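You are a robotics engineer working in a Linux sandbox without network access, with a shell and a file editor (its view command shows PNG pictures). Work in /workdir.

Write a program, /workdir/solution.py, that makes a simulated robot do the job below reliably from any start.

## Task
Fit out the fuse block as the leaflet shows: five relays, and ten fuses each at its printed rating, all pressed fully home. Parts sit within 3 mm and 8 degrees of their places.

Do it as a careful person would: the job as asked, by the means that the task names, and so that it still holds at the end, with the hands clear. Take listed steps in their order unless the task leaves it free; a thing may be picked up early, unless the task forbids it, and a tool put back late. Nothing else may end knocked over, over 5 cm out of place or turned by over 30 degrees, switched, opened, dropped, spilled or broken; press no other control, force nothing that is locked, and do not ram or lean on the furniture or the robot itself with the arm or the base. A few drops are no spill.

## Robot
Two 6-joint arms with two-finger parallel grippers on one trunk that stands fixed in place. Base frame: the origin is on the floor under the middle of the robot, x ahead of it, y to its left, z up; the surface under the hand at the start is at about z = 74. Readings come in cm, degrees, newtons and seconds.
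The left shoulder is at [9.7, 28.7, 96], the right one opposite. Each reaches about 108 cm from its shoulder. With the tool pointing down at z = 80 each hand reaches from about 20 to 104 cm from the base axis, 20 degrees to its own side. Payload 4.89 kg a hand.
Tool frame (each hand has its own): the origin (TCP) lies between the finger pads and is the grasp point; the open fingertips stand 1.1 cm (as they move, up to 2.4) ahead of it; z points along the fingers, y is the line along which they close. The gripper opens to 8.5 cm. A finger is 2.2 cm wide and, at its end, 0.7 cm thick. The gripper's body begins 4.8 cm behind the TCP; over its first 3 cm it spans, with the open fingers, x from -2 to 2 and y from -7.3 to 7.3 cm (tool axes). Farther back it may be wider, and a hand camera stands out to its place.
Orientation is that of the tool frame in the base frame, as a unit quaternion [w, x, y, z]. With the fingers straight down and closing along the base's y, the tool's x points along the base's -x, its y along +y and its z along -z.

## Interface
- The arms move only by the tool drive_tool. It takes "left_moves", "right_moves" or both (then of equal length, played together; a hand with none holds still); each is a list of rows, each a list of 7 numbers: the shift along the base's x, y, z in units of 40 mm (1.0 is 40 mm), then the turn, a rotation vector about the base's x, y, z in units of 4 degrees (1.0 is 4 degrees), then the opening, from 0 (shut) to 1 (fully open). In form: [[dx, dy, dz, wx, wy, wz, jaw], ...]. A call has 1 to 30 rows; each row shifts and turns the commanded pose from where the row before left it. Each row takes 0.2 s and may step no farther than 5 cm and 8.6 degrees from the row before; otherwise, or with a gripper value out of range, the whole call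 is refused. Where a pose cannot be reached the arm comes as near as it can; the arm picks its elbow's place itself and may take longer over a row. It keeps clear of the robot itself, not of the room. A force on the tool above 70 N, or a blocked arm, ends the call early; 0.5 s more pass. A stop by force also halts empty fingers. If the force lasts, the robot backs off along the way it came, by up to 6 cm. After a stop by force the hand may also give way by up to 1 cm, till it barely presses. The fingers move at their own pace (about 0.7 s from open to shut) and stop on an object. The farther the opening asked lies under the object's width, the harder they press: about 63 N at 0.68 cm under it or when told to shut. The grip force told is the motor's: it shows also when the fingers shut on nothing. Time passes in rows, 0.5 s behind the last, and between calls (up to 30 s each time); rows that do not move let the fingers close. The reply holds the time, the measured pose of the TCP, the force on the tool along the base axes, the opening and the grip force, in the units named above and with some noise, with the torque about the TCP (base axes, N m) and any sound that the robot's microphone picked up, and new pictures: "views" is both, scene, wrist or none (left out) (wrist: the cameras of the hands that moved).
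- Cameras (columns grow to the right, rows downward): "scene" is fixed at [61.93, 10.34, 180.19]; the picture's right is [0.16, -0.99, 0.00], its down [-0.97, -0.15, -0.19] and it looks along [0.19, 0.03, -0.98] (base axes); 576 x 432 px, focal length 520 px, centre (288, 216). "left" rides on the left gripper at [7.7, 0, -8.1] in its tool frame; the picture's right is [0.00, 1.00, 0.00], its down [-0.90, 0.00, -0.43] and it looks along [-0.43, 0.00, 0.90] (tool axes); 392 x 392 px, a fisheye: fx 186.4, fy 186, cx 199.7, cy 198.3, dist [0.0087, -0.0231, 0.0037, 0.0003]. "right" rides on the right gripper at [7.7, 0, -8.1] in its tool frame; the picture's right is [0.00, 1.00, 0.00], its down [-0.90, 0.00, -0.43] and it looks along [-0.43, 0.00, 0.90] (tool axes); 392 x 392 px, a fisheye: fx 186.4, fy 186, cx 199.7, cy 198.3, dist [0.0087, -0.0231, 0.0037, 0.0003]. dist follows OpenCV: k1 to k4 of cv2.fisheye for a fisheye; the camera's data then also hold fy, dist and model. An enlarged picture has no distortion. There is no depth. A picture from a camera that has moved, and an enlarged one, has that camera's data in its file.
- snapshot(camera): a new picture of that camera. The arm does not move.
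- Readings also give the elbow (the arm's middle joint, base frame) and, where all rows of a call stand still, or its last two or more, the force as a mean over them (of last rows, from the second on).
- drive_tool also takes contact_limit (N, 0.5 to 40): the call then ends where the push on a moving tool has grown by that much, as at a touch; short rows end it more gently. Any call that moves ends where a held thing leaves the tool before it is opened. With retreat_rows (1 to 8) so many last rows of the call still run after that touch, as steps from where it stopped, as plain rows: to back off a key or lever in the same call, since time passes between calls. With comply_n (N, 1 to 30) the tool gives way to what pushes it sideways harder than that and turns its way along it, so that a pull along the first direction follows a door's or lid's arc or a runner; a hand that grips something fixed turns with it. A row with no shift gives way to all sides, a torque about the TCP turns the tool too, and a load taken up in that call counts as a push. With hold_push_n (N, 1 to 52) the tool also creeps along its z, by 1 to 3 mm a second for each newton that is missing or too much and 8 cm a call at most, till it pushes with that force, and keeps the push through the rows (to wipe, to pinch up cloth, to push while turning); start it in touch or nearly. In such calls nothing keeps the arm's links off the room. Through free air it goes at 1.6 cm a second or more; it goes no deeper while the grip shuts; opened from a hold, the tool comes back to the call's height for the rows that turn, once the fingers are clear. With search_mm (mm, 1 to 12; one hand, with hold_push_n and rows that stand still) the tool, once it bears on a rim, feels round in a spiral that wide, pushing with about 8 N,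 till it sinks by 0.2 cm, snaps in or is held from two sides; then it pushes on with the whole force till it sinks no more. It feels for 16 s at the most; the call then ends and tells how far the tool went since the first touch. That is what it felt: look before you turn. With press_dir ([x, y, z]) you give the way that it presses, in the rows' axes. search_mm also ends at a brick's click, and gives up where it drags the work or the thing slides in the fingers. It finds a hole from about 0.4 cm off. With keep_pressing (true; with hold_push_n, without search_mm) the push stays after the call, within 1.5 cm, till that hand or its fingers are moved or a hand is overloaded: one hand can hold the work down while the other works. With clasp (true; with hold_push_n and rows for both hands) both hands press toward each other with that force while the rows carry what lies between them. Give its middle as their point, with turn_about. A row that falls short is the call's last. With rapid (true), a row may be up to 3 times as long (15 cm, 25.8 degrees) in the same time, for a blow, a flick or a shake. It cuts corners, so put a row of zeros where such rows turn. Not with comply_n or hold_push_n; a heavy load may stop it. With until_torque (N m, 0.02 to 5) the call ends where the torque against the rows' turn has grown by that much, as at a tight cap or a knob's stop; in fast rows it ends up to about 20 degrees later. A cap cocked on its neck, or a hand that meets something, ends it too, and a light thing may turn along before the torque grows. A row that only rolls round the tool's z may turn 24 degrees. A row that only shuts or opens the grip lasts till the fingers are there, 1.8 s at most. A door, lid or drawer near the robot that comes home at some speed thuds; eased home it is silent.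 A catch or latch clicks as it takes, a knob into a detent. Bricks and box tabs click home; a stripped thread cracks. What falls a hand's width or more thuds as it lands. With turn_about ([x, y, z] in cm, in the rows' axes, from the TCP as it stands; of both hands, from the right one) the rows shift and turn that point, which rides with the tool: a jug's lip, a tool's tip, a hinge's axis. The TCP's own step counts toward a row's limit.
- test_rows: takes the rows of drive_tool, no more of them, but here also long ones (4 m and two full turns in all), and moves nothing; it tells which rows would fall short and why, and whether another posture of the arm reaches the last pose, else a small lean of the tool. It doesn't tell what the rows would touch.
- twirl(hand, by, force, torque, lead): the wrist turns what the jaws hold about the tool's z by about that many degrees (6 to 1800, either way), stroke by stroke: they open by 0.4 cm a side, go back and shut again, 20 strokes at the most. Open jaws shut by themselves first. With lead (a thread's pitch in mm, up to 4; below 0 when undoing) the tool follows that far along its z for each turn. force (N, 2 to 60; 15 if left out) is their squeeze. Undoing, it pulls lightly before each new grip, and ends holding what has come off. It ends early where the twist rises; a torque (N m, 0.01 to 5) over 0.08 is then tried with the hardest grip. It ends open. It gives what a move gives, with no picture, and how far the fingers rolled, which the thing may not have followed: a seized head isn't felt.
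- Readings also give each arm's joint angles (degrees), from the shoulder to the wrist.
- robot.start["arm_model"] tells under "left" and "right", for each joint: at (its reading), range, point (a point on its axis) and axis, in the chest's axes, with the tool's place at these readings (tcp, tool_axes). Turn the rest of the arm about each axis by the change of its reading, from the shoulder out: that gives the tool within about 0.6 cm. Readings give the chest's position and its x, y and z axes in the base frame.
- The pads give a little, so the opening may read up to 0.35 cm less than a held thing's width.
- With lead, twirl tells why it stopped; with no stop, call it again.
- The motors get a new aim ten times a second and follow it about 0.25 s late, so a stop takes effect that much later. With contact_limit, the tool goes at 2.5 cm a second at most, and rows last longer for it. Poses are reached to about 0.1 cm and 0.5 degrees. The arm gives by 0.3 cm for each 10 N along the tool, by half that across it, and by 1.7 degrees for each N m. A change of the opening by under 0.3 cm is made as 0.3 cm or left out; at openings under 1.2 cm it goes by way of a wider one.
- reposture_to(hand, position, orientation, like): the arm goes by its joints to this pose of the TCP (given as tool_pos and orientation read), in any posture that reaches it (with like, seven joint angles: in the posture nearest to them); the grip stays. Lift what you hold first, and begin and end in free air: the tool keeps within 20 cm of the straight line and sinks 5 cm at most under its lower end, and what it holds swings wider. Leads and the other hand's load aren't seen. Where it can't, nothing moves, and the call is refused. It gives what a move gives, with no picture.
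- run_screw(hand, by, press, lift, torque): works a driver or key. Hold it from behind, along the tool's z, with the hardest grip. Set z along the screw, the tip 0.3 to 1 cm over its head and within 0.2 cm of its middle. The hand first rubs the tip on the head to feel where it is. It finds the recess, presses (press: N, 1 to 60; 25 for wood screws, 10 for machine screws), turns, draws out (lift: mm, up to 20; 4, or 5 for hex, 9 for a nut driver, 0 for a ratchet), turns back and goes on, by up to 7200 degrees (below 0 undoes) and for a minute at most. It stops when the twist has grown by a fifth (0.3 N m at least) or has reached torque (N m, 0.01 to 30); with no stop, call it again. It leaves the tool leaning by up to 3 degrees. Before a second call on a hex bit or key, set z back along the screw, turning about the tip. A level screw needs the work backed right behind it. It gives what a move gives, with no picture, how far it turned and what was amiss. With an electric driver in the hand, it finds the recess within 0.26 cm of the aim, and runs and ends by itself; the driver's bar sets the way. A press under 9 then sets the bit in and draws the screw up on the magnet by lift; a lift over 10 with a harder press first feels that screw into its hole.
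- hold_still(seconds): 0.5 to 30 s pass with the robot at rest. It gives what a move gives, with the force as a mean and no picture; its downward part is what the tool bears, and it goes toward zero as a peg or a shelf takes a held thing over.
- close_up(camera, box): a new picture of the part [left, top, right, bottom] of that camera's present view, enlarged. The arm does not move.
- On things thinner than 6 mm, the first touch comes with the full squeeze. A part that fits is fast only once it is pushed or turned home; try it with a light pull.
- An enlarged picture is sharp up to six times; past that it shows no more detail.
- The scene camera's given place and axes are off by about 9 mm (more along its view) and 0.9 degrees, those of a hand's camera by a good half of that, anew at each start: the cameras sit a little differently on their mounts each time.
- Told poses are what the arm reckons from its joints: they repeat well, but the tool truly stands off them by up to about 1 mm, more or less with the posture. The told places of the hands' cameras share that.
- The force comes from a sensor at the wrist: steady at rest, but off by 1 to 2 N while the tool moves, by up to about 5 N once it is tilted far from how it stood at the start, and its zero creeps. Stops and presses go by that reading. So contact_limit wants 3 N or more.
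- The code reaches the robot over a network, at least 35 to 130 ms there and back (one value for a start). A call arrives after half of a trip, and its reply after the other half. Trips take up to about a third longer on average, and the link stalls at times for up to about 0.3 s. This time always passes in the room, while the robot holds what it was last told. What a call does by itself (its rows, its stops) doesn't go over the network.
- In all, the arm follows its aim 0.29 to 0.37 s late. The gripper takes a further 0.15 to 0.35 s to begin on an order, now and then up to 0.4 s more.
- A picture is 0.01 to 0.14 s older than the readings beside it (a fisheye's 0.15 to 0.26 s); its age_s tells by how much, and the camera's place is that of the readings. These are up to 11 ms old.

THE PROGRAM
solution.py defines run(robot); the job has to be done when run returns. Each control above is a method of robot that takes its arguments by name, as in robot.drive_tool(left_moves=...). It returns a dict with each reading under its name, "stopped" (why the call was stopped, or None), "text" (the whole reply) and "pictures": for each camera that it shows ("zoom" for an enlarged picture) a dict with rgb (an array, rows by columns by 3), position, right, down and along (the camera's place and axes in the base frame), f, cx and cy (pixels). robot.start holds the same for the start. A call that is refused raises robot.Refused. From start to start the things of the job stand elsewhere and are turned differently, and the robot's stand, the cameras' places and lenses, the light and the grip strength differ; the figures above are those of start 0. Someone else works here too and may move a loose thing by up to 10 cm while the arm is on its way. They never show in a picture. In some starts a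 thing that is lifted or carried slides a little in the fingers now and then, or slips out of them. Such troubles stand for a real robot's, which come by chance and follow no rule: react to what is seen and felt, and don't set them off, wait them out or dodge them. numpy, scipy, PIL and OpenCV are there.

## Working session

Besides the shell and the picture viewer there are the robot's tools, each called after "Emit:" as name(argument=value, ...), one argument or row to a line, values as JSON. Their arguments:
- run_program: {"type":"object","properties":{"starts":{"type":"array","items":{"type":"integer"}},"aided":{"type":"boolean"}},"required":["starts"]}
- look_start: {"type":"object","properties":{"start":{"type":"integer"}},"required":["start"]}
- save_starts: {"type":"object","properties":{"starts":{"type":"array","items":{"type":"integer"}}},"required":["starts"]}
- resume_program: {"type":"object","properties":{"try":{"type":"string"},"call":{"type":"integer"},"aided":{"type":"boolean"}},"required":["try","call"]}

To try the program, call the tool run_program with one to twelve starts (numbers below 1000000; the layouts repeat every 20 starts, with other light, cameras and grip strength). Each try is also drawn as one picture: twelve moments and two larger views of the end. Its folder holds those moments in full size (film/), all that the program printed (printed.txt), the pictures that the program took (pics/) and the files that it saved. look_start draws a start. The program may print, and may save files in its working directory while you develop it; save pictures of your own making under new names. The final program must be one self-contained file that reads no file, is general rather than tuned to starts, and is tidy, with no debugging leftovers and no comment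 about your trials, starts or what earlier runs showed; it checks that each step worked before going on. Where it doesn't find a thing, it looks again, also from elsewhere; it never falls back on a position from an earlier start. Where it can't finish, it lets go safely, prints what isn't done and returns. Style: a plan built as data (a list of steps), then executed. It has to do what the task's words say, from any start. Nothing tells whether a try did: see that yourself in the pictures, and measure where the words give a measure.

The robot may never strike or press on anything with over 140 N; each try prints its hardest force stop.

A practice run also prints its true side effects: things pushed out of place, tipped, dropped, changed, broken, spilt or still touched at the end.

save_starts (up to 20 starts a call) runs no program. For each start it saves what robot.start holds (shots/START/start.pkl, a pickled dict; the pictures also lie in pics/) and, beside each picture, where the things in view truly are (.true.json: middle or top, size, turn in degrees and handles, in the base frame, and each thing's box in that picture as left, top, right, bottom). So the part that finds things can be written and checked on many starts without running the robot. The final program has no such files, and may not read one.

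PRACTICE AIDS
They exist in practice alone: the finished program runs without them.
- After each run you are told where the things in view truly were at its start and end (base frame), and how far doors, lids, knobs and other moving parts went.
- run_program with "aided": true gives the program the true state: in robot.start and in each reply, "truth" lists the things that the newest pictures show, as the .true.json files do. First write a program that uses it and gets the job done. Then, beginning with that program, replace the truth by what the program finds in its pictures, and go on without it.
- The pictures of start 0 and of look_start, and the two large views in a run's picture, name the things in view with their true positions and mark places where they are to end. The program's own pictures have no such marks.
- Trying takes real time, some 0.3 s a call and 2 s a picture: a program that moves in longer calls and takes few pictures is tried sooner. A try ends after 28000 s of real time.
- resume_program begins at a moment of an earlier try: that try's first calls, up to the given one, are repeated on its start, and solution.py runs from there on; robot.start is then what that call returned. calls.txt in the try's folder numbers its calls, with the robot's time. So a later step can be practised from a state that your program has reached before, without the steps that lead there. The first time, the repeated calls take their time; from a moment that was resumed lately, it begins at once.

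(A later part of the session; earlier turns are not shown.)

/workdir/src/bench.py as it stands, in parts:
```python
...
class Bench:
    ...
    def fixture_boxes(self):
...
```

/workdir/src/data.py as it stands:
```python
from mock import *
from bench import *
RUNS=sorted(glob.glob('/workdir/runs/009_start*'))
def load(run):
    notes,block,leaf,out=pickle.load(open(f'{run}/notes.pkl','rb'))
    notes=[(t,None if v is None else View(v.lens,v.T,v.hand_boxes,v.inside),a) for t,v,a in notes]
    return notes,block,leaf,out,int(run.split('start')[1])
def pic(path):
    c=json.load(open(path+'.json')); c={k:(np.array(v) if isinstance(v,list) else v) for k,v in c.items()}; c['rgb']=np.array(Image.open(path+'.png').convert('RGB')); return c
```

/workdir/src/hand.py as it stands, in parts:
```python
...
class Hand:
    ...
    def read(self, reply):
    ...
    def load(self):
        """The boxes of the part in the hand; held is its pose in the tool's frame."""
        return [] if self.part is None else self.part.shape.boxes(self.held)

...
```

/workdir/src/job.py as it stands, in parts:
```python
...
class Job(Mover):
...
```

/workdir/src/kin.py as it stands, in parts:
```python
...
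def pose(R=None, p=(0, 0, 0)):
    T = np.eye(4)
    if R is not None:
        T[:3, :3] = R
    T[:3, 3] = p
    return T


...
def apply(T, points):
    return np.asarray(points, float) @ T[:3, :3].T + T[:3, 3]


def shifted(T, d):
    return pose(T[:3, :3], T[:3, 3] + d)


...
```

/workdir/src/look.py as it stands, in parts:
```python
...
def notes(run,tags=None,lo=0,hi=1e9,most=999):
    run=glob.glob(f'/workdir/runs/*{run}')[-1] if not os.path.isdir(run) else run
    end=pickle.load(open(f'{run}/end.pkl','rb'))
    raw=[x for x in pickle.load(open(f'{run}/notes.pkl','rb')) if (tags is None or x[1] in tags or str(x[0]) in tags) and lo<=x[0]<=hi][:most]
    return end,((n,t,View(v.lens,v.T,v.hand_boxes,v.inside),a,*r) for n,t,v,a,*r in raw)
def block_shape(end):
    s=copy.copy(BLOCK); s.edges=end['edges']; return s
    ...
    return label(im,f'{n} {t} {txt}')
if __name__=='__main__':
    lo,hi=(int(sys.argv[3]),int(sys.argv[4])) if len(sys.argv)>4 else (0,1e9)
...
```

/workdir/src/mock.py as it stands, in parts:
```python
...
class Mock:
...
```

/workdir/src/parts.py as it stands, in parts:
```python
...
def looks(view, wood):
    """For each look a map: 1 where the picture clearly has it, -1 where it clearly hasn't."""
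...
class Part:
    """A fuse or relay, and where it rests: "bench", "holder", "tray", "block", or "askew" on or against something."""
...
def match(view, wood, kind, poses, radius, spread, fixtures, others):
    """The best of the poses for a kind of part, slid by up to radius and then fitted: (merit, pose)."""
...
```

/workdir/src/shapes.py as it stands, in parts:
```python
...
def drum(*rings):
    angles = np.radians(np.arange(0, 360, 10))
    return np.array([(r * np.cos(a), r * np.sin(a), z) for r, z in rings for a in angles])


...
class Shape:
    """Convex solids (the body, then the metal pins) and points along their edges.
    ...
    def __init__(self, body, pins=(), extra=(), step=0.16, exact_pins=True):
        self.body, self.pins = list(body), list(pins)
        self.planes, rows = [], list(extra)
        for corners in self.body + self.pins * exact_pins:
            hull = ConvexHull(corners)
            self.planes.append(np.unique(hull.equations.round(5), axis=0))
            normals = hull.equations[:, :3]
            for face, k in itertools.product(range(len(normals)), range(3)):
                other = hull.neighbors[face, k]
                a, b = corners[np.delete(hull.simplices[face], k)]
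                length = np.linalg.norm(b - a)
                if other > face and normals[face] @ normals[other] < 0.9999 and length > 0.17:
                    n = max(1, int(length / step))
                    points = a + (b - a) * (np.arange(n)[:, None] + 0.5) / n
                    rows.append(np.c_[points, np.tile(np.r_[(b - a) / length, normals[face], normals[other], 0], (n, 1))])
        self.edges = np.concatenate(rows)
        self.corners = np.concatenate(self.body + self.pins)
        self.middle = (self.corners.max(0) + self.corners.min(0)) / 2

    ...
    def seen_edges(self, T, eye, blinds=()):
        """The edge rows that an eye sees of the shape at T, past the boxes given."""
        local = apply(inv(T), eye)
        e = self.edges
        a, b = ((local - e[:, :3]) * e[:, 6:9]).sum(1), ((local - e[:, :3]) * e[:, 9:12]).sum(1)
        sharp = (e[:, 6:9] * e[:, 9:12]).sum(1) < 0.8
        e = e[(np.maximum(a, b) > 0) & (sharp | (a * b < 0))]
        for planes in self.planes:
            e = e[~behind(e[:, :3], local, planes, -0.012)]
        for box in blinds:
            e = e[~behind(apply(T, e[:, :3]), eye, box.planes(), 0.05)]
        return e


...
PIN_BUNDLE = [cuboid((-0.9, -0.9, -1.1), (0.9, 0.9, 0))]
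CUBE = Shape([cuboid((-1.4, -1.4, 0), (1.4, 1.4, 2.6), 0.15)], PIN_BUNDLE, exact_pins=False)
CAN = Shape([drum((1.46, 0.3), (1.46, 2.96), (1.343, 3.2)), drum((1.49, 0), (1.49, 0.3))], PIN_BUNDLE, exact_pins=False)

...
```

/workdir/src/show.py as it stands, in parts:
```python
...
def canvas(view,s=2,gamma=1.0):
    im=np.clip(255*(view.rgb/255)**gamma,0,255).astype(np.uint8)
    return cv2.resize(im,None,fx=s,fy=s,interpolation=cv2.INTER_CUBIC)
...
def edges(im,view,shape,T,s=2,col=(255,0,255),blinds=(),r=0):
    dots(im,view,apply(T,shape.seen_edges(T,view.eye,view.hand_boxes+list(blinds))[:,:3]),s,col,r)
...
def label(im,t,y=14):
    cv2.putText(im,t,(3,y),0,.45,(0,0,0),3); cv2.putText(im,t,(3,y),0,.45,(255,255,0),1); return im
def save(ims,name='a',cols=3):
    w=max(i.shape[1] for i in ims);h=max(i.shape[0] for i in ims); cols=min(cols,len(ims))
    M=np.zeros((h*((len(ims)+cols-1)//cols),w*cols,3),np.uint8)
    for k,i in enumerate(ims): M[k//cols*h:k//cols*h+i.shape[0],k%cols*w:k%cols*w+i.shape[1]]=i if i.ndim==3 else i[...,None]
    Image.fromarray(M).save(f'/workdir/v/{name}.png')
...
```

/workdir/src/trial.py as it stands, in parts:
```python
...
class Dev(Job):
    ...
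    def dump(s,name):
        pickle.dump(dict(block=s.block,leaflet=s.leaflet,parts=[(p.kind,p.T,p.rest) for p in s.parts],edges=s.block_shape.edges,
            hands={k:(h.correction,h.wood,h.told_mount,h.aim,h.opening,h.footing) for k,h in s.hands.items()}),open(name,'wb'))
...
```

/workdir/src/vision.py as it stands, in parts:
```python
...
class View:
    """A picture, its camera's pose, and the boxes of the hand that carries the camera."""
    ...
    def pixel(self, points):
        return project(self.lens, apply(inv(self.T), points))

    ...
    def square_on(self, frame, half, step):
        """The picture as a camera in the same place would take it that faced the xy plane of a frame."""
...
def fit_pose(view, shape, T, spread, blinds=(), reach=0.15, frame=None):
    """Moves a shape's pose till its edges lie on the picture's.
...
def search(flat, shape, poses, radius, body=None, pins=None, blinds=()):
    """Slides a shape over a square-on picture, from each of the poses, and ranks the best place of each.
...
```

```bash
cd /workdir
for s in 100 102 103 107 110 111; do echo "== $s"; grep -E "TROUBLE|SURVEY|STOPPED|HEARD|poor|leaflet" runs/012_start$s/log.txt | cut -c1-200; done
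```

```text
== 100
   7 leaflet 0.73 [18.46  3.62 -4.4   0.    0.   -9.15]
  53 leaflet 0.91 [18.37  2.66 -4.37  0.    0.   -9.13]
 108 SURVEY 17 missing {} [('40 A fuse', 'askew')]
== 102
   7 leaflet 0.97 [16.83 -4.77 -4.38  0.    0.    7.72]
  53 leaflet 0.63 [16.99 -4.71 -4.36  0.    0.    7.65]
 111 SURVEY 17 missing {} [('grey relay', 'askew')]
 341 TROUBLE the flasher doesn't go into its place
 420 TROUBLE no way for [('flasher', (3.4, 0.0))], missing Counter()
 955 TROUBLE the flasher is no longer where it was
1077 TROUBLE the flasher doesn't go into its place
1090 TROUBLE no way for [('flasher', (3.4, 0.0))], missing Counter()
1090 TROUBLE no way for [('flasher', (3.4, 0.0))], missing Counter()
== 103
   7 leaflet 0.76 [ 16.44 -13.11  -4.42   0.     0.    10.99]
  53 leaflet 0.87 [ 16.54 -12.93  -4.4    0.     0.    10.96]
 111 SURVEY 17 missing {} [('40 A fuse', 'askew'), ('flasher', 'askew')]
 468 TROUBLE the 50 A fuse sits badly in the fingers
== 107
   7 leaflet 0.93 [19.12  6.89 -4.34  0.    0.    3.24]
  53 leaflet 0.82 [19.54  7.49 -4.41  0.    0.    3.46]
 114 SURVEY 17 missing {} [('grey relay', 'askew')]
== 110
   7 leaflet 0.95 [17.01  9.4  -4.37  0.    0.   -1.26]
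  53 leaflet 0.77 [17.18  9.13 -4.37  0.    0.   -1.27]
 111 SURVEY 17 missing {} [('grey relay', 'askew')]
 267 TROUBLE the black relay is no longer where it was
== 111
   7 leaflet 0.97 [ 17.35  -5.49  -4.38   0.     0.   -12.71]
  53 leaflet 0.83 [ 17.72  -5.34  -4.38   0.     0.   -12.36]
 108 SURVEY 17 missing {} [('40 A fuse', 'askew'), ('20 A fuse', 'askew')]
 150    STOPPED stopped in row 6 (right hand): the held thing left the tool; the commanded pose is now the measured one
 150 TROUBLE the right hand was stopped on its way (stopped in row 6 (right hand): the held thing left the tool; the commanded pose is now the measured one)
 191    STOPPED stopped in row 9 (right hand): the held thing left the tool; the commanded pose is now the measured one
 191 TROUBLE the right hand was stopped on its way (stopped in row 9 (right hand): the held thing left the tool; the commanded pose is now the measured one)
 461    STOPPED stopped in row 9 (right hand): the held thing left the tool; the commanded pose is now the measured one
 461 TROUBLE the right hand was stopped on its way (stopped in row 9 (right hand): the held thing left the tool; the commanded pose is now the measured one)
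 859    STOPPED stopped in row 28 (left hand): the held thing left the tool; the commanded pose is now the measured one
 859 TROUBLE the left hand was stopped on its way (stopped in row 28 (left hand): the held thing left the tool; the commanded pose is now the measured one)
 953 TROUBLE no way for [('20 A fuse', (-2.2, -1.3))], missing Counter()
1013 TROUBLE no way for [('20 A fuse', (-2.2, -1.3))], missing Counter()
1013 TROUBLE no way for [('20 A fuse', (-2.2, -1.3))], missing Counter()
```

```bash
cd /workdir; grep -n -B14 -A6 "TROUBLE" runs/012_start102/log.txt | cut -c1-150 | sed 's/^[0-9]*[-:]//' | head -120
```

```text
 301  seat 0.97 d=[0.04, -0.0, -0.02]
 303  lower block (0, -0.17) h=1.06 F[-0.3, -0.3, 1.5] 
 308  load 0.98 d=[-0.0, 0.0, 0.0] r=0.0
 309  seat 0.98 d=[0.02, -0.01, 0.01]
 313  lower block (0.2, 0) h=1.02 F[-0.5, -0.1, 0.2] 
 317  load 0.97 d=[0.0, 0.0, 0.0] r=0.0
 318  seat 0.97 d=[0.03, -0.03, -0.02]
 322  lower block (-0.2, 0) h=1.06 F[-0.3, -0.5, 0.8] 
 327  load 0.97 d=[-0.0, -0.0, -0.0] r=0.0
 328  seat 0.96 d=[0.03, -0.02, 0.0]
 332  lower block (0, 0.33) h=1.06 F[-0.5, -0.3, 0.0] 
 337  load 0.97 d=[-0.0, -0.0, -0.0] r=-0.1
 338  seat 0.98 d=[0.01, 0.0, 0.0]
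 340  lower block (0, -0.33) h=1.04 F[-0.3, -0.4, 1.4] 
 341 TROUBLE the flasher doesn't go into its place
 353 identify flasher 3.28 [-19.1, 7.0, -2.2]
 353   cost 34.0
 358  relook grey relay 2.90 d=[-0.02, -0.02, -0.01] 0.4
 358 TRANSFER grey relay askew>bench right w3.7 o5.00 lean 0>10 at [-14.6, -20.6, -3.0]
 364  grip 3.7 3.67 F[-0.5, -0.6, 0.3]
 365  gripped 0.89 d=[0.02, -0.03, 0.02] r=0.7
-
 376 TRANSFER grey relay bench>bench right w2.8 o4.10 lean 45>45 at [-14.0, -21.0, -3.3]
 382  grip 2.8 2.81 F[-1.9, -2.0, -1.2]
 383  gripped 0.97 d=[0.01, 0.0, -0.01] r=0.1
 387  load 0.97 d=[-0.0, -0.0, 0.01] r=-0.1
 389  lower bench (0, 0) h=-0.03 F[-0.2, 0.3, -1.0] 
 391   cost 6.7
 393  relook grey relay 2.70 d=[0.04, 0.06, -0.01] 0.3
 393 TRANSFER grey relay bench>block right w2.8 o4.10 lean 0>0 at [3.4, -5.2, 0.0]
 397  grip 2.8 2.81 F[-0.9, -0.3, 0.0]
 398  gripped 0.85 d=[-0.0, 0.03, 0.03] r=0.1
 405  load 0.87 d=[-0.0, 0.0, 0.01] r=0.1
 406  seat 0.97 d=[-0.0, -0.02, 0.02]
 410  lower block (0, 0) h=0.72 F[0.1, -0.7, -0.3] 
 417   press h=-0.11 F[-10.2, -3.4, 38.0] snap
 420 TROUBLE no way for [('flasher', (3.4, 0.0))], missing Counter()
 420   cost 11.0
 425  relook 30 A fuse 3.11 d=[0.01, -0.01, 0.03] 0.2
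 425 TRANSFER 30 A fuse holder>block right w0.89 o1.79 lean 10>10 at [-2.2, 11.7, 0.0]
 431  grip 0.89 0.9 F[-0.2, -0.5, 0.9]
 432  gripped 0.69 d=[0.03, 0.02, 0.0] r=-0.2
 435  load 0.90 d=[-0.0, 0.0, -0.0] r=-0.1
-
 922 inspect 40 A fuse 3.10 d=[-0.02, 0.0, 0.03]
 925  seat 0.99 d=[-0.02, -0.04, -0.02]
 926 inspect 60 A fuse 3.23 d=[-0.01, 0.0, 0.01]
 929  seat 0.99 d=[-0.01, -0.03, -0.01]
 930 inspect 50 A fuse 3.19 d=[-0.02, 0.0, 0.01]
 930   cost 35.1
 936  relook flasher 2.48 d=[-0.04, -0.39, -0.01] 1.3
 936 TRANSFER flasher bench>bench left w2.92 o4.22 lean 60>30 at [-25.0, 7.3, -2.9]
 942  grip 2.92 3.04 F[3.0, -0.1, -0.1]
 943  gripped 0.23 d=[-0.01, 0.04, -0.03] r=0.1
 947  load 0.56 d=[-0.24, 0.0, 0.31] r=-13.0 SLID
 951  lower bench (0, 0) h=-0.26 F[0.0, -1.0, -0.2] 
 953   cost 21.5
 955  relook flasher 0.15 d=[-0.33, 0.5, -0.0] 1.0
 955 TROUBLE the flasher is no longer where it was
 963 identify flasher 2.68 [-24.1, 7.9, -3.1]
 963   cost 25.2
 969  relook flasher 2.62 d=[0.0, -0.02, 0.03] 0.9
 969 TRANSFER flasher bench>tray left w2.92 o4.22 lean 45>45 at [-2.5, -24.2, -2.7]
 975  grip 2.92 2.96 F[2.3, -3.0, -2.6]
 976  gripped 0.75 d=[0.02, -0.07, -0.0] r=0.4
-
1035  seat 1.00 d=[-0.03, -0.04, 0.01]
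1039  lower block (0, -0.17) h=0.97 F[-0.3, 1.3, 0.8] 
1044  load 0.95 d=[-0.01, -0.0, -0.01] r=-1.1
1045  seat 1.00 d=[-0.0, -0.03, -0.0]
1047  lower block (0.2, 0) h=1.31 F[-0.1, 1.0, 2.3] 
1052  load 0.96 d=[-0.0, 0.0, -0.01] r=-0.1
1053  seat 1.00 d=[-0.01, -0.03, -0.01]
1057  lower block (-0.2, 0) h=1.29 F[0.0, 2.0, 2.8] 
1062  load 0.97 d=[0.0, 0.0, -0.0] r=-0.0
1063  seat 1.00 d=[-0.02, -0.01, -0.0]
1066  lower block (0, 0.33) h=1.31 F[0.0, 1.8, 2.7] 
1071  load 0.96 d=[0.0, 0.0, -0.0] r=0.0
1072  seat 1.00 d=[-0.05, -0.02, 0.02]
1076  lower block (0, -0.33) h=1.29 F[-0.5, 2.0, 2.7] 
1077 TROUBLE the flasher doesn't go into its place
1090 identify flasher 3.19 [-13.9, -21.0, -2.1]
1090 TROUBLE no way for [('flasher', (3.4, 0.0))], missing Counter()
1090 TROUBLE no way for [('flasher', (3.4, 0.0))], missing Counter()
```

```bash
cd /workdir; awk '$1>=195 && $1<=303' runs/012_start102/log.txt | cut -c1-130; echo ...; awk '$1>=976 && $1<=1035' runs/012_start102/log.txt | cut -c1-130
```

```text
 197  relook blue relay 3.27 d=[-0.04, -0.03, -0.04] 0.2
 197 TRANSFER blue relay bench>block right w2.8 o4.10 lean 0>0 at [3.4, 5.2, 0.0]
 203  grip 2.8 2.81 F[-0.6, 0.0, 0.0]
 204  gripped 0.91 d=[0.02, 0.03, -0.04] r=0.1
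 207  load 0.95 d=[-0.0, -0.0, 0.01] r=-0.0
 208  seat 0.97 d=[-0.02, -0.01, 0.03]
 212  lower block (0, 0) h=0.82 F[-0.9, -0.8, 0.7] 
 218   press h=-0.06 F[-7.8, -5.2, 28.7] snap
 221   cost 28.9
 225  relook flasher 2.99 d=[0.07, 0.0, 0.02] 0.6
 225 TRANSFER flasher bench>bench right w2.92 o4.22 lean 35>55 at [-14.0, -21.0, -3.3]
 231  grip 2.92 2.92 F[-0.6, 0.9, -1.6]
 232  gripped 0.76 d=[0.03, 0.06, 0.06] r=0.9
 235  load 0.94 d=[-0.0, -0.0, 0.01] r=0.0
 237  lower bench (0, 0) h=-0.04 F[-2.1, -4.0, -1.1] 
 239   cost 7.0
 243  relook flasher 2.28 d=[0.03, 0.03, -0.01] 0.9
 245  relook flasher 2.36 d=[0.06, -0.01, -0.0] 1.2
 245 TRANSFER flasher bench>block right w2.92 o4.22 lean 0>0 at [3.4, -0.0, 0.0]
 251  grip 2.92 2.96 F[-0.6, -0.2, -0.4]
 252  gripped 0.73 d=[0.0, 0.07, -0.05] r=0.0
 258  load 0.96 d=[0.0, 0.0, -0.0] r=0.0
 259  seat 0.95 d=[0.0, -0.01, -0.01]
 263  lower block (0, 0) h=0.75 F[-0.7, -0.6, 0.3] 
 270   press h=0.07 F[-8.5, -1.8, 39.6] 
 272  load 0.90 d=[-0.06, -0.0, -0.3] r=-2.3 SLID
 275  load 0.96 d=[0.0, 0.01, -0.01] r=0.6
 276  seat 0.96 d=[0.05, -0.01, 0.0]
 280  lower block (0, 0) h=0.79 F[-0.4, -0.4, 0.9] 
 287   press h=0.11 F[-8.7, -1.7, 40.7] 
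 289  load 0.94 d=[-0.03, 0.01, -0.25] r=-2.1 SLID
 292  load 0.95 d=[0.0, -0.01, 0.01] r=0.3
 293  seat 0.99 d=[0.04, 0.0, -0.01]
 297  lower block (0, 0.17) h=1.07 F[-0.3, -0.6, 1.3] 
 300  load 0.97 d=[-0.0, 0.0, 0.0] r=0.1
 301  seat 0.97 d=[0.04, -0.0, -0.02]
 303  lower block (0, -0.17) h=1.06 F[-0.3, -0.3, 1.5] 
...
 976  gripped 0.75 d=[0.02, -0.07, -0.0] r=0.4
 982  load 0.93 d=[0.0, 0.01, -0.0] r=-0.0
 986  lower tray (0, 0) h=0.03 F[2.5, -0.8, -1.5] 
 988   cost 11.4
 992  relook flasher 2.01 d=[0.05, -0.1, 0.02] 1.9
 998  relook flasher 1.82 d=[-0.19, 0.19, 0.0] 0.3
 998 TRANSFER flasher tray>block left w2.92 o4.22 lean 25>25 at [3.4, -0.0, 0.0]
1002  grip 2.92 3.0 F[0.7, -1.6, -0.9]
1003  gripped 0.71 d=[0.36, 0.02, -0.04] r=0.8
1007  load 0.95 d=[0.0, 0.01, -0.01] r=-0.0
1008  seat 1.00 d=[-0.02, 0.0, -0.01]
1012  lower block (0, 0) h=0.98 F[-0.6, 1.9, 1.5] 
1016  load 0.96 d=[0.0, 0.0, -0.0] r=0.1
1017  seat 1.00 d=[-0.01, -0.02, -0.02]
1021  lower block (0, 0) h=1.01 F[0.1, 1.0, 1.9] 
1024  load 0.91 d=[0.01, 0.0, 0.0] r=0.8
1025  seat 1.00 d=[-0.04, -0.02, -0.0]
1029  lower block (0, 0.17) h=1.30 F[-0.3, 1.2, 2.0] 
1034  load 0.97 d=[0.01, -0.0, 0.0] r=0.2
1035  seat 1.00 d=[-0.03, -0.04, 0.01]
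```

```bash
cd /workdir/src; ls ../runs/012_start102/ | tr '\n' ' '; python look.py 012_start102 243,252,272,353,936,943,947,955,992,998,1003,1090
```

```text
calls.txt end.pkl film film.png log.txt notes.pkl pics printed.txt solution.py state_116.pkl state_145.pkl state_177.pkl state_197.pkl state_225.pkl state_245.pkl state_358.pkl state_376.pkl state_393.pkl state_425.pkl state_448.pkl state_474.pkl state_500.pkl state_529.pkl state_552.pkl state_578.pkl state_600.pkl state_628.pkl state_651.pkl state_679.pkl state_703.pkl state_724.pkl state_752.pkl state_773.pkl state_802.pkl state_823.pkl state_847.pkl state_936.pkl state_969.pkl state_998.pkl survey.pkl 
```

View /workdir/v/a.png

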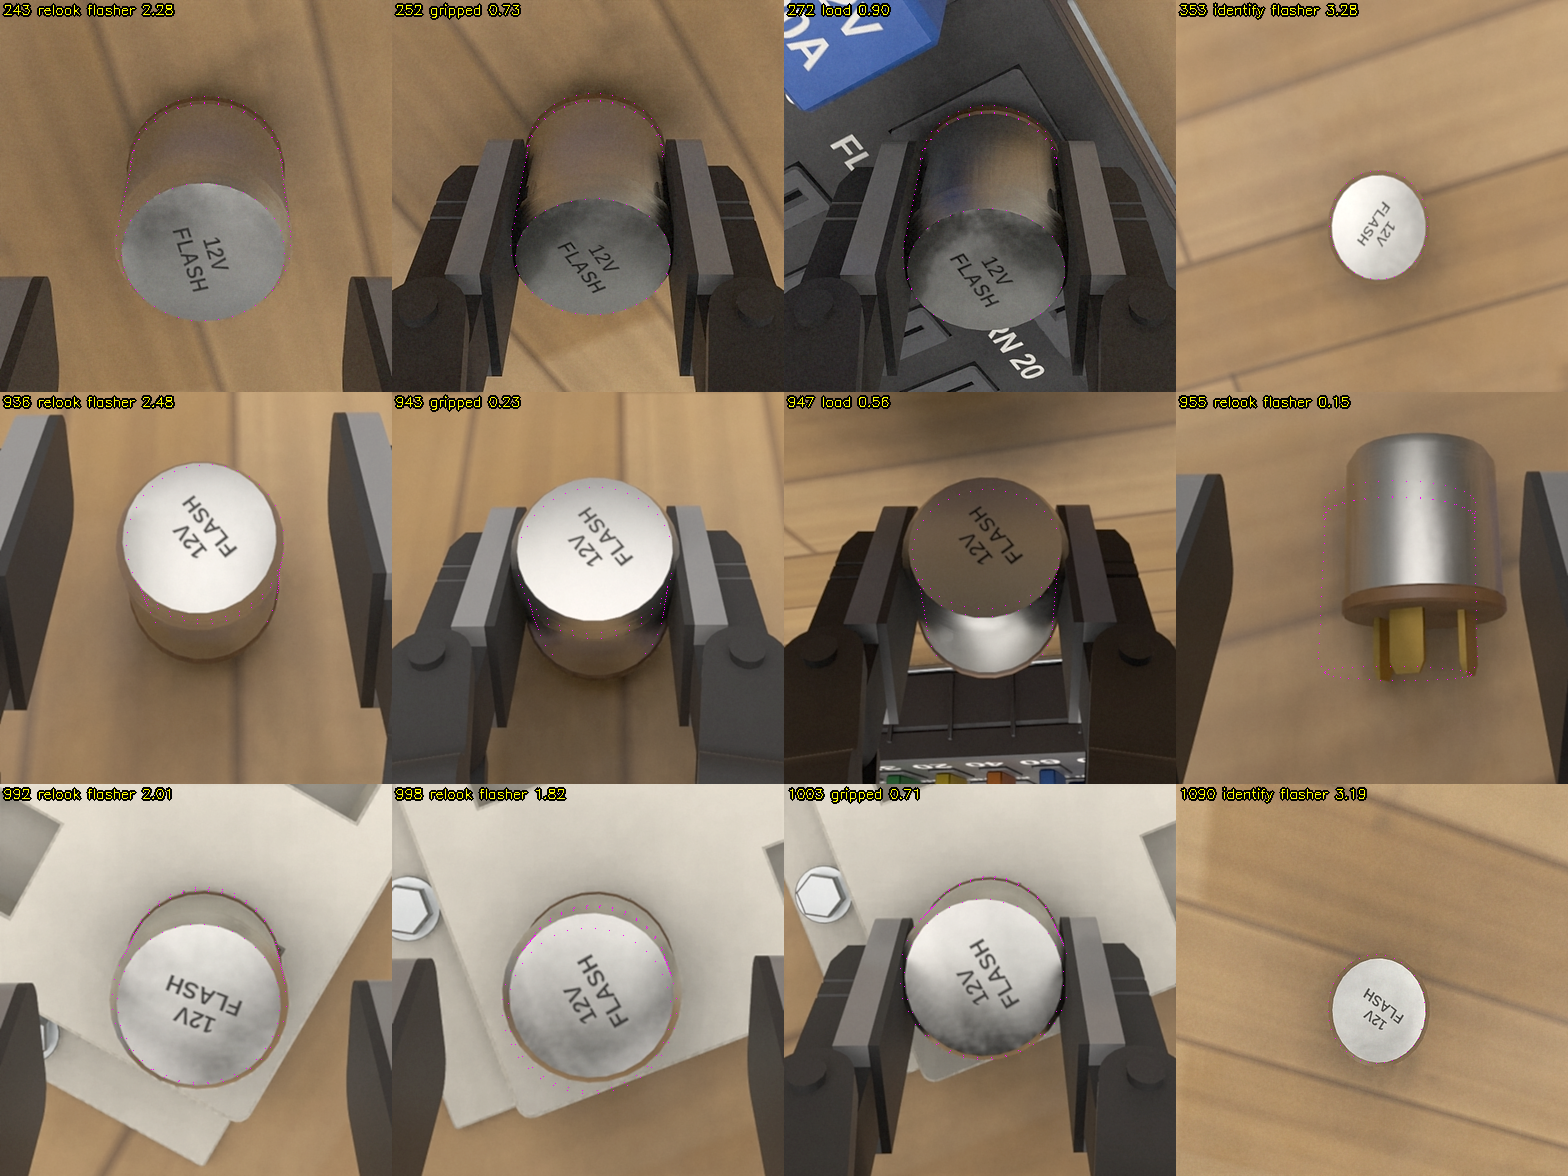

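```bash
cd /workdir/src; cat > ../t.py <<'E'
import sys; sys.path.insert(0,'/workdir/src')
from look import *
from mock import *
def state(run,name):
    run=glob.glob(f'/workdir/runs/*{run}')[-1]; k=int(run.split('start')[1])%20
    s=pickle.load(open(f'{run}/{name}.pkl','rb')); b=Job(Mock(k)); b.block,b.leaflet=s['block'],s['leaflet']; b.parts=[Part(*p) for p in s['parts']]
    b.block_shape=block_shape(s)
    for side,h in b.hands.items(): h.correction,h.wood,h.told_mount,h.aim,h.opening,h.footing=s['hands'][side]; h.measured=h.aim
    b.working=b.hands['right']; b.note=lambda *a:None
    return b
if __name__=='__main__':
  end,ns=notes('012_start102',['353','1090','992','998'])
  b=state('012_start102','end')
  ims=[]
  for n,t,v,a,truth,parts,side,tool in ns:
    if t=='identify': print(n,a[2][2,:3]); continue
    tr=[x for x in truth if 'flasher' in x['name']]; print(n,tr[0]['centre'] if tr else None,apply(a[2],CAN.middle),apply(a[3],CAN.middle))
    flat=v.square_on(pose(p=apply(a[3],CAN.middle)),4.1,MAP_STEP); m=looks(flat,b.hands[side].wood)
    for d in [(0,0),(.15,0),(-.15,0),(0,.15),(0,-.15)]:
        T0=shifted(a[3],(*d,0)); print(d,'search',round(search(flat,CAN,[T0],0.01)[0][0],2),end=' ')
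        T,ag=fit_pose(v,CAN,T0,RACKED,b.fixture_boxes()); print(round(ag,2),T[:3,3]-a[3][:3,3])
    im=canvas(v,2); edges(im,v,CAN,fit_pose(v,CAN,a[3],RACKED,b.fixture_boxes())[0],2,r=1); ims.append(im)
  save(ims)
E
cp ../t.py state.py; python ../t.py
```

```text
353 [ 0.004 -0.003 -1.   ]
992 [69.0, -34.2, 76.8] [ 68.949 -34.24   76.834] [ 68.914 -34.165  76.817]
(0, 0) search 0.65 0.57 [ 0.04  -0.084  0.024]
(0.15, 0) search 0.64 0.51 [ 0.103 -0.047  0.015]
(-0.15, 0) search 0.63 0.53 [-0.011 -0.044  0.003]
(0, 0.15) search 0.64 0.55 [ 0.044 -0.031  0.003]
(0, -0.15) search 0.63 0.57 [ 0.048 -0.105  0.02 ]
998 [69.0, -34.2, 76.8] [ 68.751 -34.048  76.821] [ 68.949 -34.24   76.817]
(0, 0) search 0.66 0.47 [0.077 0.015 0.009]
(0.15, 0) search 0.67 0.54 [0.08  0.024 0.008]
(-0.15, 0) search 0.61 0.52 [ 0.005 -0.025  0.005]
(0, 0.15) search 0.69 0.54 [0.06  0.037 0.031]
(0, -0.15) search 0.66 0.5 [0.071 0.    0.016]
1090 [ 0.002 -0.007 -1.   ]
```

View /workdir/v/a.png

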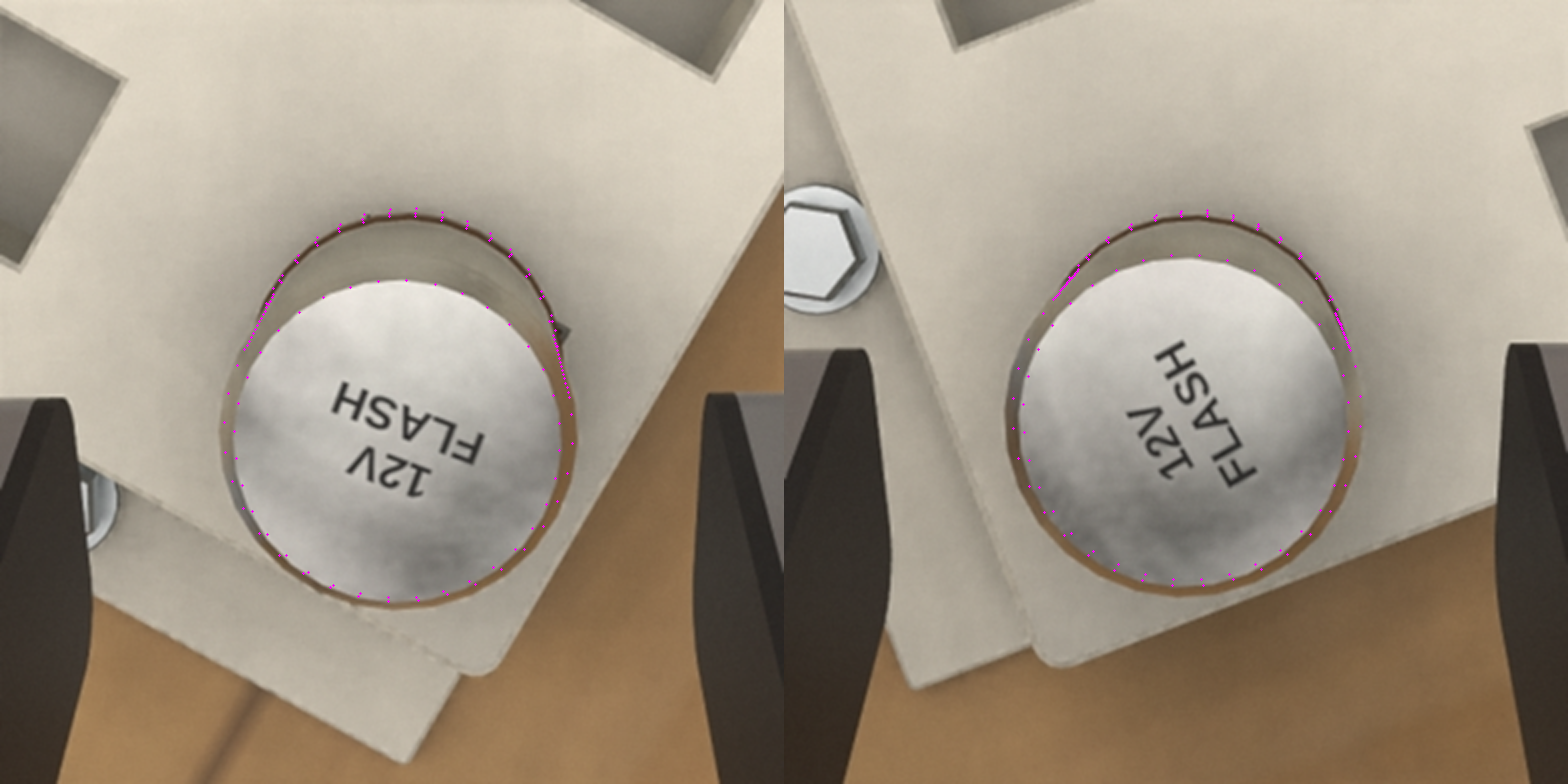

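```bash
cd /workdir/src; cat > ../t.py <<'E'
import sys; sys.path.insert(0,'/workdir/src')
from look import *
out=[]
for run in sorted(glob.glob('/workdir/runs/01[12]_*')):
    end,ns=notes(run,['relook','gripped','identify'])
    for n,t,v,a,truth,parts,side,tool in ns:
        if a[0]!='flasher' or (t=='identify' and a[1]<2): continue
        T=a[3] if t=='gripped' else a[2]
        tr=[x['centre'] for x in truth or [] if 'flasher' in x['name']]
        v.rgb=v.smooth=None; v.lens=dict(v.lens)
        out.append((run[-12:],n,t,v,T,a[1],tr,end['block'],end['hands'][side][1]))
print(len(out),collections.Counter(o[2] for o in out))
pickle.dump(out,open('/workdir/v/cans.pkl','wb'))
ims=[]
for run,n,t,v,T,m,*_ in out:
    if t=='gripped' and len(ims)<8:
        v=View(v.lens,v.T,v.hand_boxes,v.inside); im=canvas(v,2,.8); edges(im,v,CAN,T,2); c=(v.pixel(apply(T,CAN.middle))*2).astype(int); x,y=np.clip(c-250,0,784-500); ims.append(label(np.ascontiguousarray(im[y:y+500,x:x+500]),f'{run} {n} {m:.2f}'))
save(ims[:6],cols=3)
E
python ../t.py
```

```text
Traceback (most recent call last):
  File "/workdir/src/../t.py", line 8, in <module>
    T=a[3] if t=='gripped' else a[2]
      ~^^^
IndexError: tuple index out of range
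```

View /workdir/v/a.png

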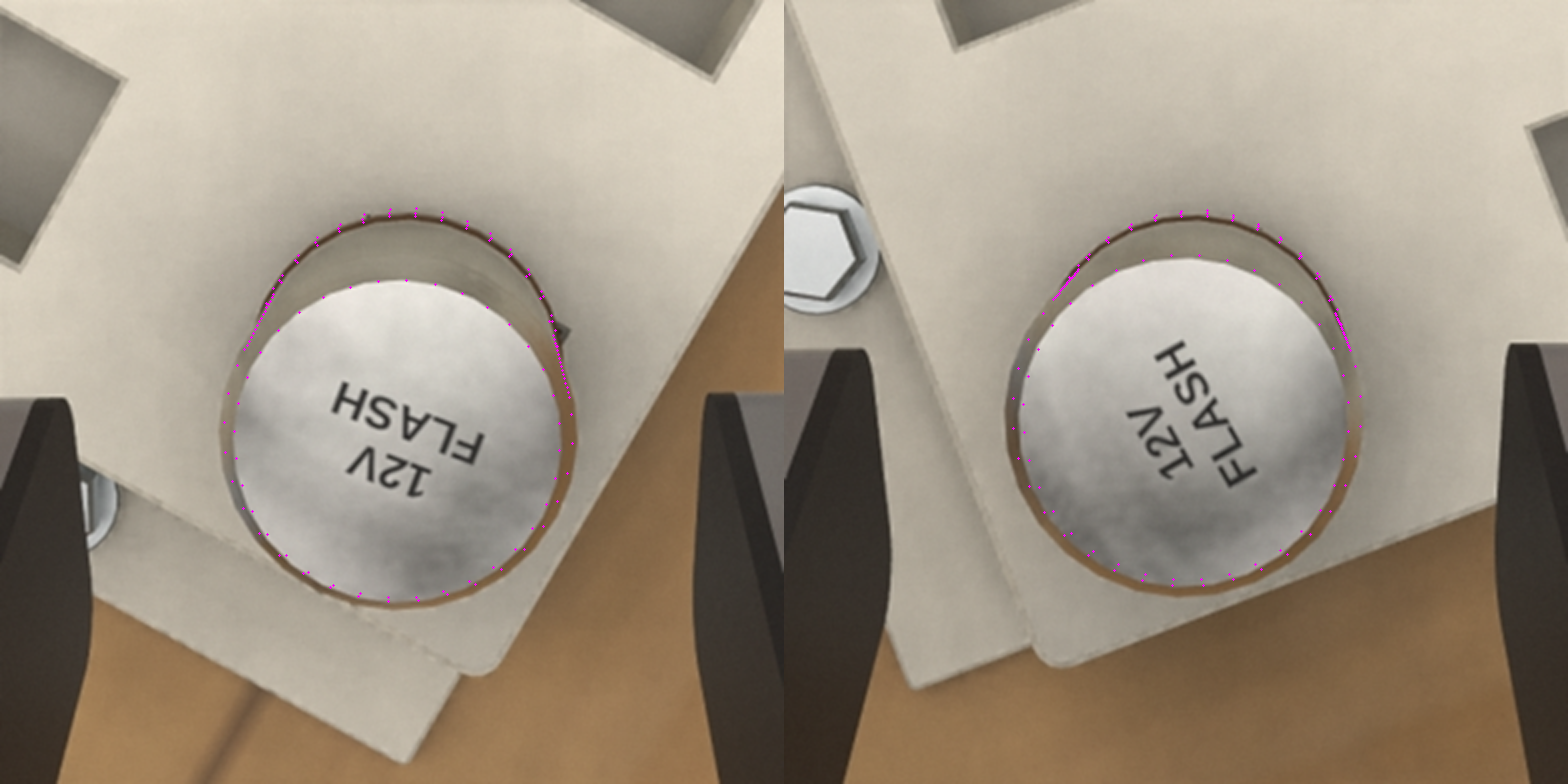

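```bash
cd /workdir/src; sed -i "s/T=a\[3\] if t=='gripped' else a\[2\]/if t=='gripped' and '011' in run: continue\n        T=a[3] if t=='gripped' else a[2]/" ../t.py; python ../t.py
```

```text
81 Counter({'relook': 44, 'identify': 19, 'gripped': 18})
```

View /workdir/v/a.png

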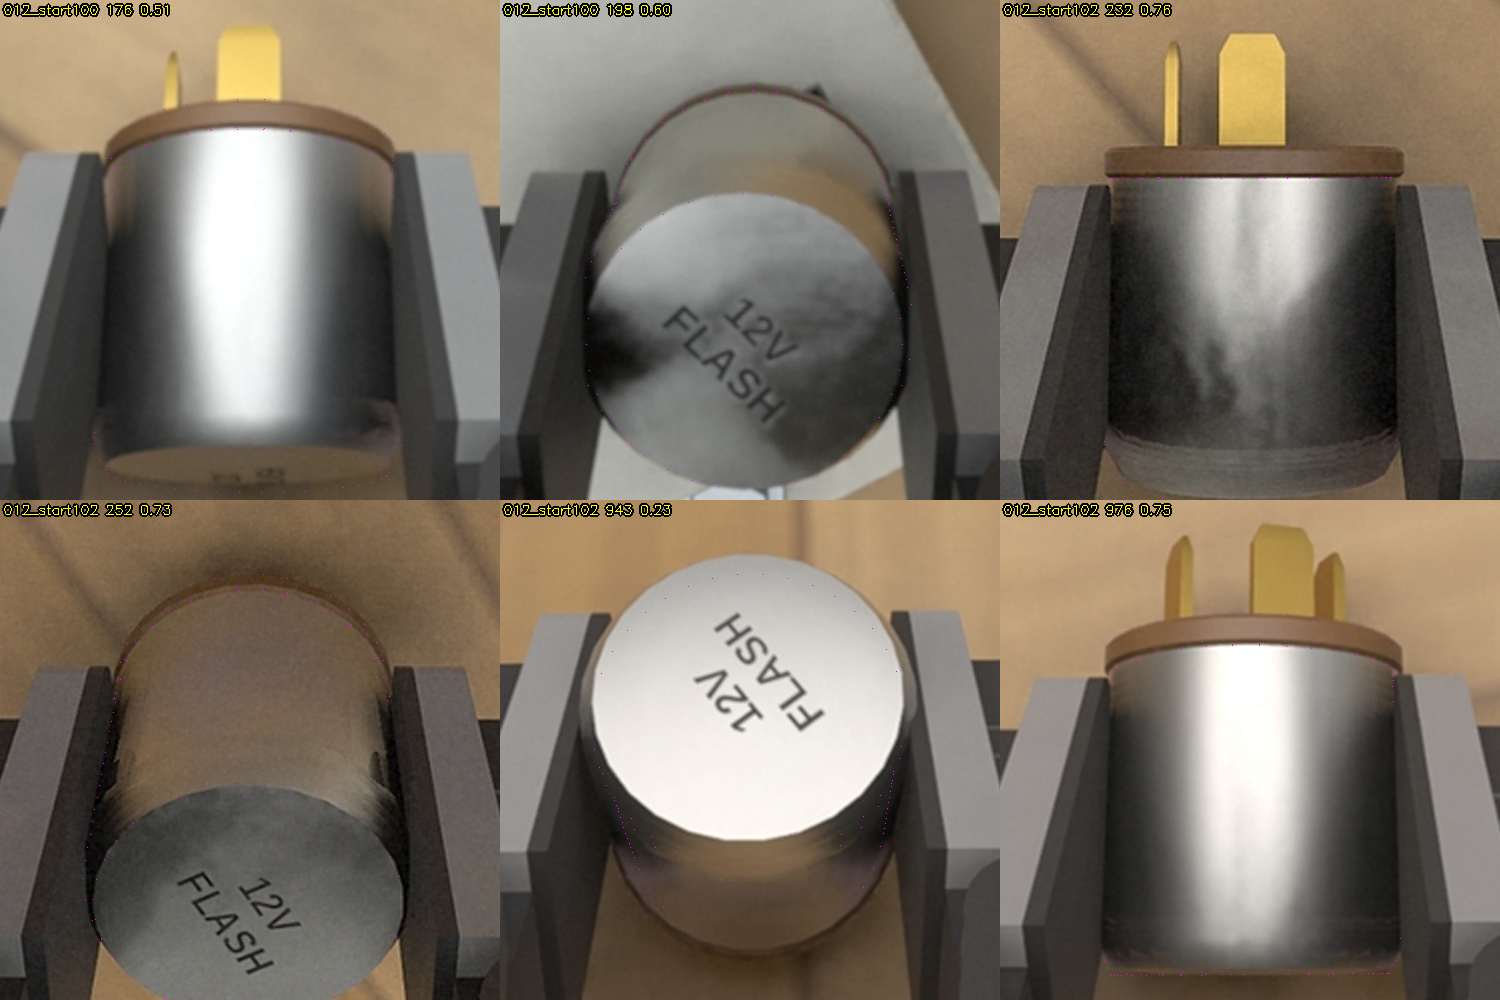

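```bash
cd /workdir/src; python - <<'E'
import re
s=open('shapes.py').read()
s=s.replace("""        e = e[(np.maximum(a, b) > 0) & (sharp | (a * b < 0))]
""","""        end_on = np.abs(((local - e[:, :3]) * e[:, 3:6]).sum(1)) > 0.95 * np.linalg.norm(local - e[:, :3], axis=1)
        e = e[(np.maximum(a, b) > 0) & (sharp | (a * b < 0)) & ~end_on]
""")
s=s.replace("n = max(1, int(length / step))\n                    points = a","n = int(np.ceil(length / step - 0.3)) or 1\n                    points = a")
open('shapes.py','w').write(s)
E
cat > ../t.py <<'E'
import sys; sys.path.insert(0,'/workdir/src')
from look import *
D=[o for o in pickle.load(open('/workdir/v/cans.pkl','rb')) if o[4][2,2]>-.9 and o[1] not in(943,955,998) and o[2]!='identify']
D=D[::2]
V=[View(o[3].lens,o[3].T,o[3].hand_boxes,o[3].inside) for o in D]
def make(p): 
    r,zb,rt,zt,rr,hr=p
    return Shape([drum((r,hr),(r,zb),(rt,zt)),drum((rr,0),(rr,hr))],PIN_BUNDLE,exact_pins=False)
def score(p):
    s=make(p); return np.mean([fit_pose(v,s,o[4],(.05,.05,.05,1,1,1),reach=.06)[1] for v,o in zip(V,D)])
p=np.array([1.46,2.96,1.343,3.2,1.49,.3]); best=score(p); print(len(D),best)
for step in(.03,.015):
  for k in (2,4,0,1,5):
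    for sg in(1,-1):
        moved=False
        while True:
            q=p.copy(); q[k]+=sg*step*(2 if k==1 else 1); s=score(q)
            if s>best: p,best,moved=q,s,True
            else: break
        if moved: break
    print(p,round(best,3),flush=True)
E
time python ../t.py
```

```text
25 0.7046092367172241
[1.46  2.96  1.343 3.2   1.49  0.3  ] 0.705
[1.46  2.96  1.343 3.2   1.46  0.3  ] 0.712
[1.49  2.96  1.343 3.2   1.46  0.3  ] 0.805
[1.49  2.96  1.343 3.2   1.46  0.3  ] 0.805
[1.49  2.96  1.343 3.2   1.46  0.3  ] 0.805
[1.49  2.96  1.343 3.2   1.46  0.3  ] 0.805
[1.49  2.96  1.343 3.2   1.46  0.3  ] 0.805
[1.49  2.96  1.343 3.2   1.46  0.3  ] 0.805
[1.49  2.96  1.343 3.2   1.46  0.3  ] 0.805
[1.49  2.96  1.343 3.2   1.46  0.3  ] 0.805
real	0m6.168s
user	0m6.117s
sys	0m0.101s
```

```bash
cd /workdir/src; python - <<'E'
from mock import *
for k in range(20):
    print([(t['size'],t['tilt']) for t in truth(k) if 'flasher' in t['name']][:1],end=' ')
E
cat >> ../t.py <<'E'
print('--')
for rr in(1.49,1.51,1.53,1.55):
    print(rr,[round(score([r,2.96,1.343,3.2,rr,hr]),3) for r in(1.44,1.46) for hr in(.27,.3,.33)])
for rt in(1.32,1.34,1.36,1.38):
    print(rt,[round(score([1.46,zb,rt,3.2,1.52,.3]),3) for zb in(2.9,2.96,3.02,3.08)])
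E
sed -i 's/^for step in(.03,.015):/for step in():/' ../t.py; python ../t.py
```

```text
[([3.0, 3.0, 4.3], 91)] [([3.0, 3.0, 4.3], 91)] [([3.0, 3.0, 4.3], 91)] [([3.0, 3.0, 4.3], 91)] [([3.0, 3.0, 4.3], 91)] [([3.0, 3.0, 4.3], 91)] [([3.0, 3.0, 4.3], 91)] [([3.0, 3.0, 4.3], 91)] [([3.0, 3.0, 4.3], 91)] [([3.0, 3.0, 4.3], 91)] [([3.0, 3.0, 4.3], 91)] [([3.0, 3.0, 4.3], 91)] [([3.0, 3.0, 4.3], 91)] [([3.0, 3.0, 4.3], 91)] [([3.0, 3.0, 4.3], 91)] [([3.0, 3.0, 4.3], 91)] [([3.0, 3.0, 4.3], 0)] [([3.0, 3.0, 4.3], 0)] [([3.0, 3.0, 4.3], 91)] [([3.0, 3.0, 4.3], 91)] 25 0.7046092367172241
--
1.49 [np.float64(0.638), np.float64(0.676), np.float64(0.628), np.float64(0.655), np.float64(0.705), np.float64(0.661)]
1.51 [np.float64(0.63), np.float64(0.651), np.float64(0.604), np.float64(0.65), np.float64(0.71), np.float64(0.638)]
1.53 [np.float64(0.581), np.float64(0.629), np.float64(0.573), np.float64(0.642), np.float64(0.671), np.float64(0.607)]
1.55 [np.float64(0.566), np.float64(0.589), np.float64(0.535), np.float64(0.596), np.float64(0.63), np.float64(0.574)]
1.32 [np.float64(0.667), np.float64(0.673), np.float64(0.607), np.float64(0.599)]
1.34 [np.float64(0.698), np.float64(0.691), np.float64(0.707), np.float64(0.642)]
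1.36 [np.float64(0.683), np.float64(0.681), np.float64(0.677), np.float64(0.633)]
1.38 [np.float64(0.65), np.float64(0.651), np.float64(0.65), np.float64(0.643)]
```

```bash
cd /workdir/src; python - <<'E'
s=open('shapes.py').read()
s=s.replace("CAN = Shape([drum((1.46, 0.3), (1.46, 2.96), (1.343, 3.2)), drum((1.49, 0), (1.49, 0.3))], PIN_BUNDLE, exact_pins=False)",
"CAN = Shape([drum((1.46, 0.3), (1.46, 2.98), (1.343, 3.2)), drum((1.5, 0), (1.5, 0.3))], PIN_BUNDLE, exact_pins=False)")
open('shapes.py','w').write(s)
E
cat > ../t.py <<'E'
import sys; sys.path.insert(0,'/workdir/src')
from state import *
D=[o for o in pickle.load(open('/workdir/v/cans.pkl','rb')) if o[4][2,2]>.9 and o[2]=='relook' and o[1]!=936]
b=state('012_start102','end'); rng=np.random.default_rng(0)
for run,n,t,v,T,m,tr,block,wood in D:
    v=View(v.lens,v.T,v.hand_boxes,v.inside); b.block=block; fx=b.fixture_boxes(); R=[]
    for k in range(5):
        T0=shifted(T,np.r_[rng.normal(0,.15,2),0])
        R.append(match(v,wood,'flasher',[T0],.5,RACKED,fx,[]))
    c=np.array([apply(r[1],CAN.middle) for r in R])
    print(run,n,round(m,2),np.round([r[0] for r in R],2),np.ptp(c,axis=0).round(2),(np.median(c,0)-tr[0]).round(2) if tr else '',round(T[2,3],1))
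E
python ../t.py
```

```text
011_start100 248 2.26 [2.34 2.34 2.35 2.29 2.36] [0.   0.   0.01] [0.07 0.09 0.05] 75.8
011_start100 251 2.16 [2.01 2.05 2.01 2.01 2.04] [0.04 0.03 0.02] [-0.01 -0.    0.06] 75.8
011_start101 332 2.27 [2.26 2.25 2.24 2.25 2.26] [0. 0. 0.] [0.08 0.14 0.17] 75.9
011_start101 337 2.55 [2.54 2.51 2.51 2.55 2.5 ] [0. 0. 0.] [-0.04  0.1   0.15] 75.9
011_start102 314 2.46 [2.48 2.43 2.44 2.45 2.42] [0. 0. 0.] [-0.07  0.06  0.1 ] 75.2
011_start102 320 2.58 [2.61 2.62 2.6  2.61 2.59] [0. 0. 0.] [-0.08  0.    0.11] 75.2
011_start103 760 2.36 [2.38 2.43 2.43 2.43 2.43] [0. 0. 0.] [-0.02 -0.04  0.13] 75.9
011_start103 765 2.25 [2.2  2.19 2.15 2.23 2.17] [0. 0. 0.] [0.05 0.   0.1 ] 75.8
011_start104 396 2.25 [2.3  2.29 2.34 2.19 2.33] [0.02 0.1  0.02] [-0.03 -0.05  0.1 ] 75.8
011_start104 401 2.49 [2.39 2.45 2.41 2.44 2.43] [0. 0. 0.] [-0.04  0.08  0.08] 75.8
012_start100 187 1.96 [2.11 2.16 2.1  2.12 2.13] [0.03 0.01 0.01] [0.01 0.13 0.03] 75.7
012_start100 191 2.03 [2.07 2.03 2.04 2.1  2.06] [0.01 0.   0.02] [-0.02  0.01  0.03] 75.7
012_start102 243 2.28 [2.37 2.4  2.43 2.43 2.4 ] [0.03 0.   0.01] [-0.05  0.07  0.07] 75.1
012_start102 245 2.36 [2.47 2.44 2.47 2.44 2.5 ] [0. 0. 0.] [-0.01  0.06  0.08] 75.1
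012_start102 992 2.01 [2.25 2.26 2.25 2.24 2.24] [0.01 0.01 0.01] [-0.06  0.01  0.11] 75.8
012_start102 998 1.82 [2.31 2.33 2.31 2.3  2.31] [0. 0. 0.] [-0.02  0.01  0.1 ] 75.8
012_start103 345 2.26 [2.41 2.4  2.4  2.37 2.38] [0. 0. 0.] [-0.02 -0.05  0.09] 75.8
012_start103 350 1.92 [2.11 2.11 2.11 2.1  2.13] [0. 0. 0.] [0.   0.01 0.11] 75.8
012_start107 244 2.13 [2.23 2.2  2.2  2.21 2.18] [0.03 0.02 0.01] [0.01 0.04 0.08] 75.8
012_start107 249 2.01 [2.34 2.32 2.33 2.33 2.33] [0. 0. 0.] [0.05 0.05 0.1 ] 75.8
012_start110 239 1.88 [2.15 2.15 2.17 2.15 2.15] [0. 0. 0.] [-0.02  0.    0.09] 75.8
012_start111 283 2.34 [2.45 2.44 2.41 2.37 2.43] [0. 0. 0.] [-0.02  0.01  0.17] 75.9
012_start111 288 1.97 [2.25 2.23 2.24 2.2  2.22] [0. 0. 0.] [0.05 0.11 0.16] 75.9
```

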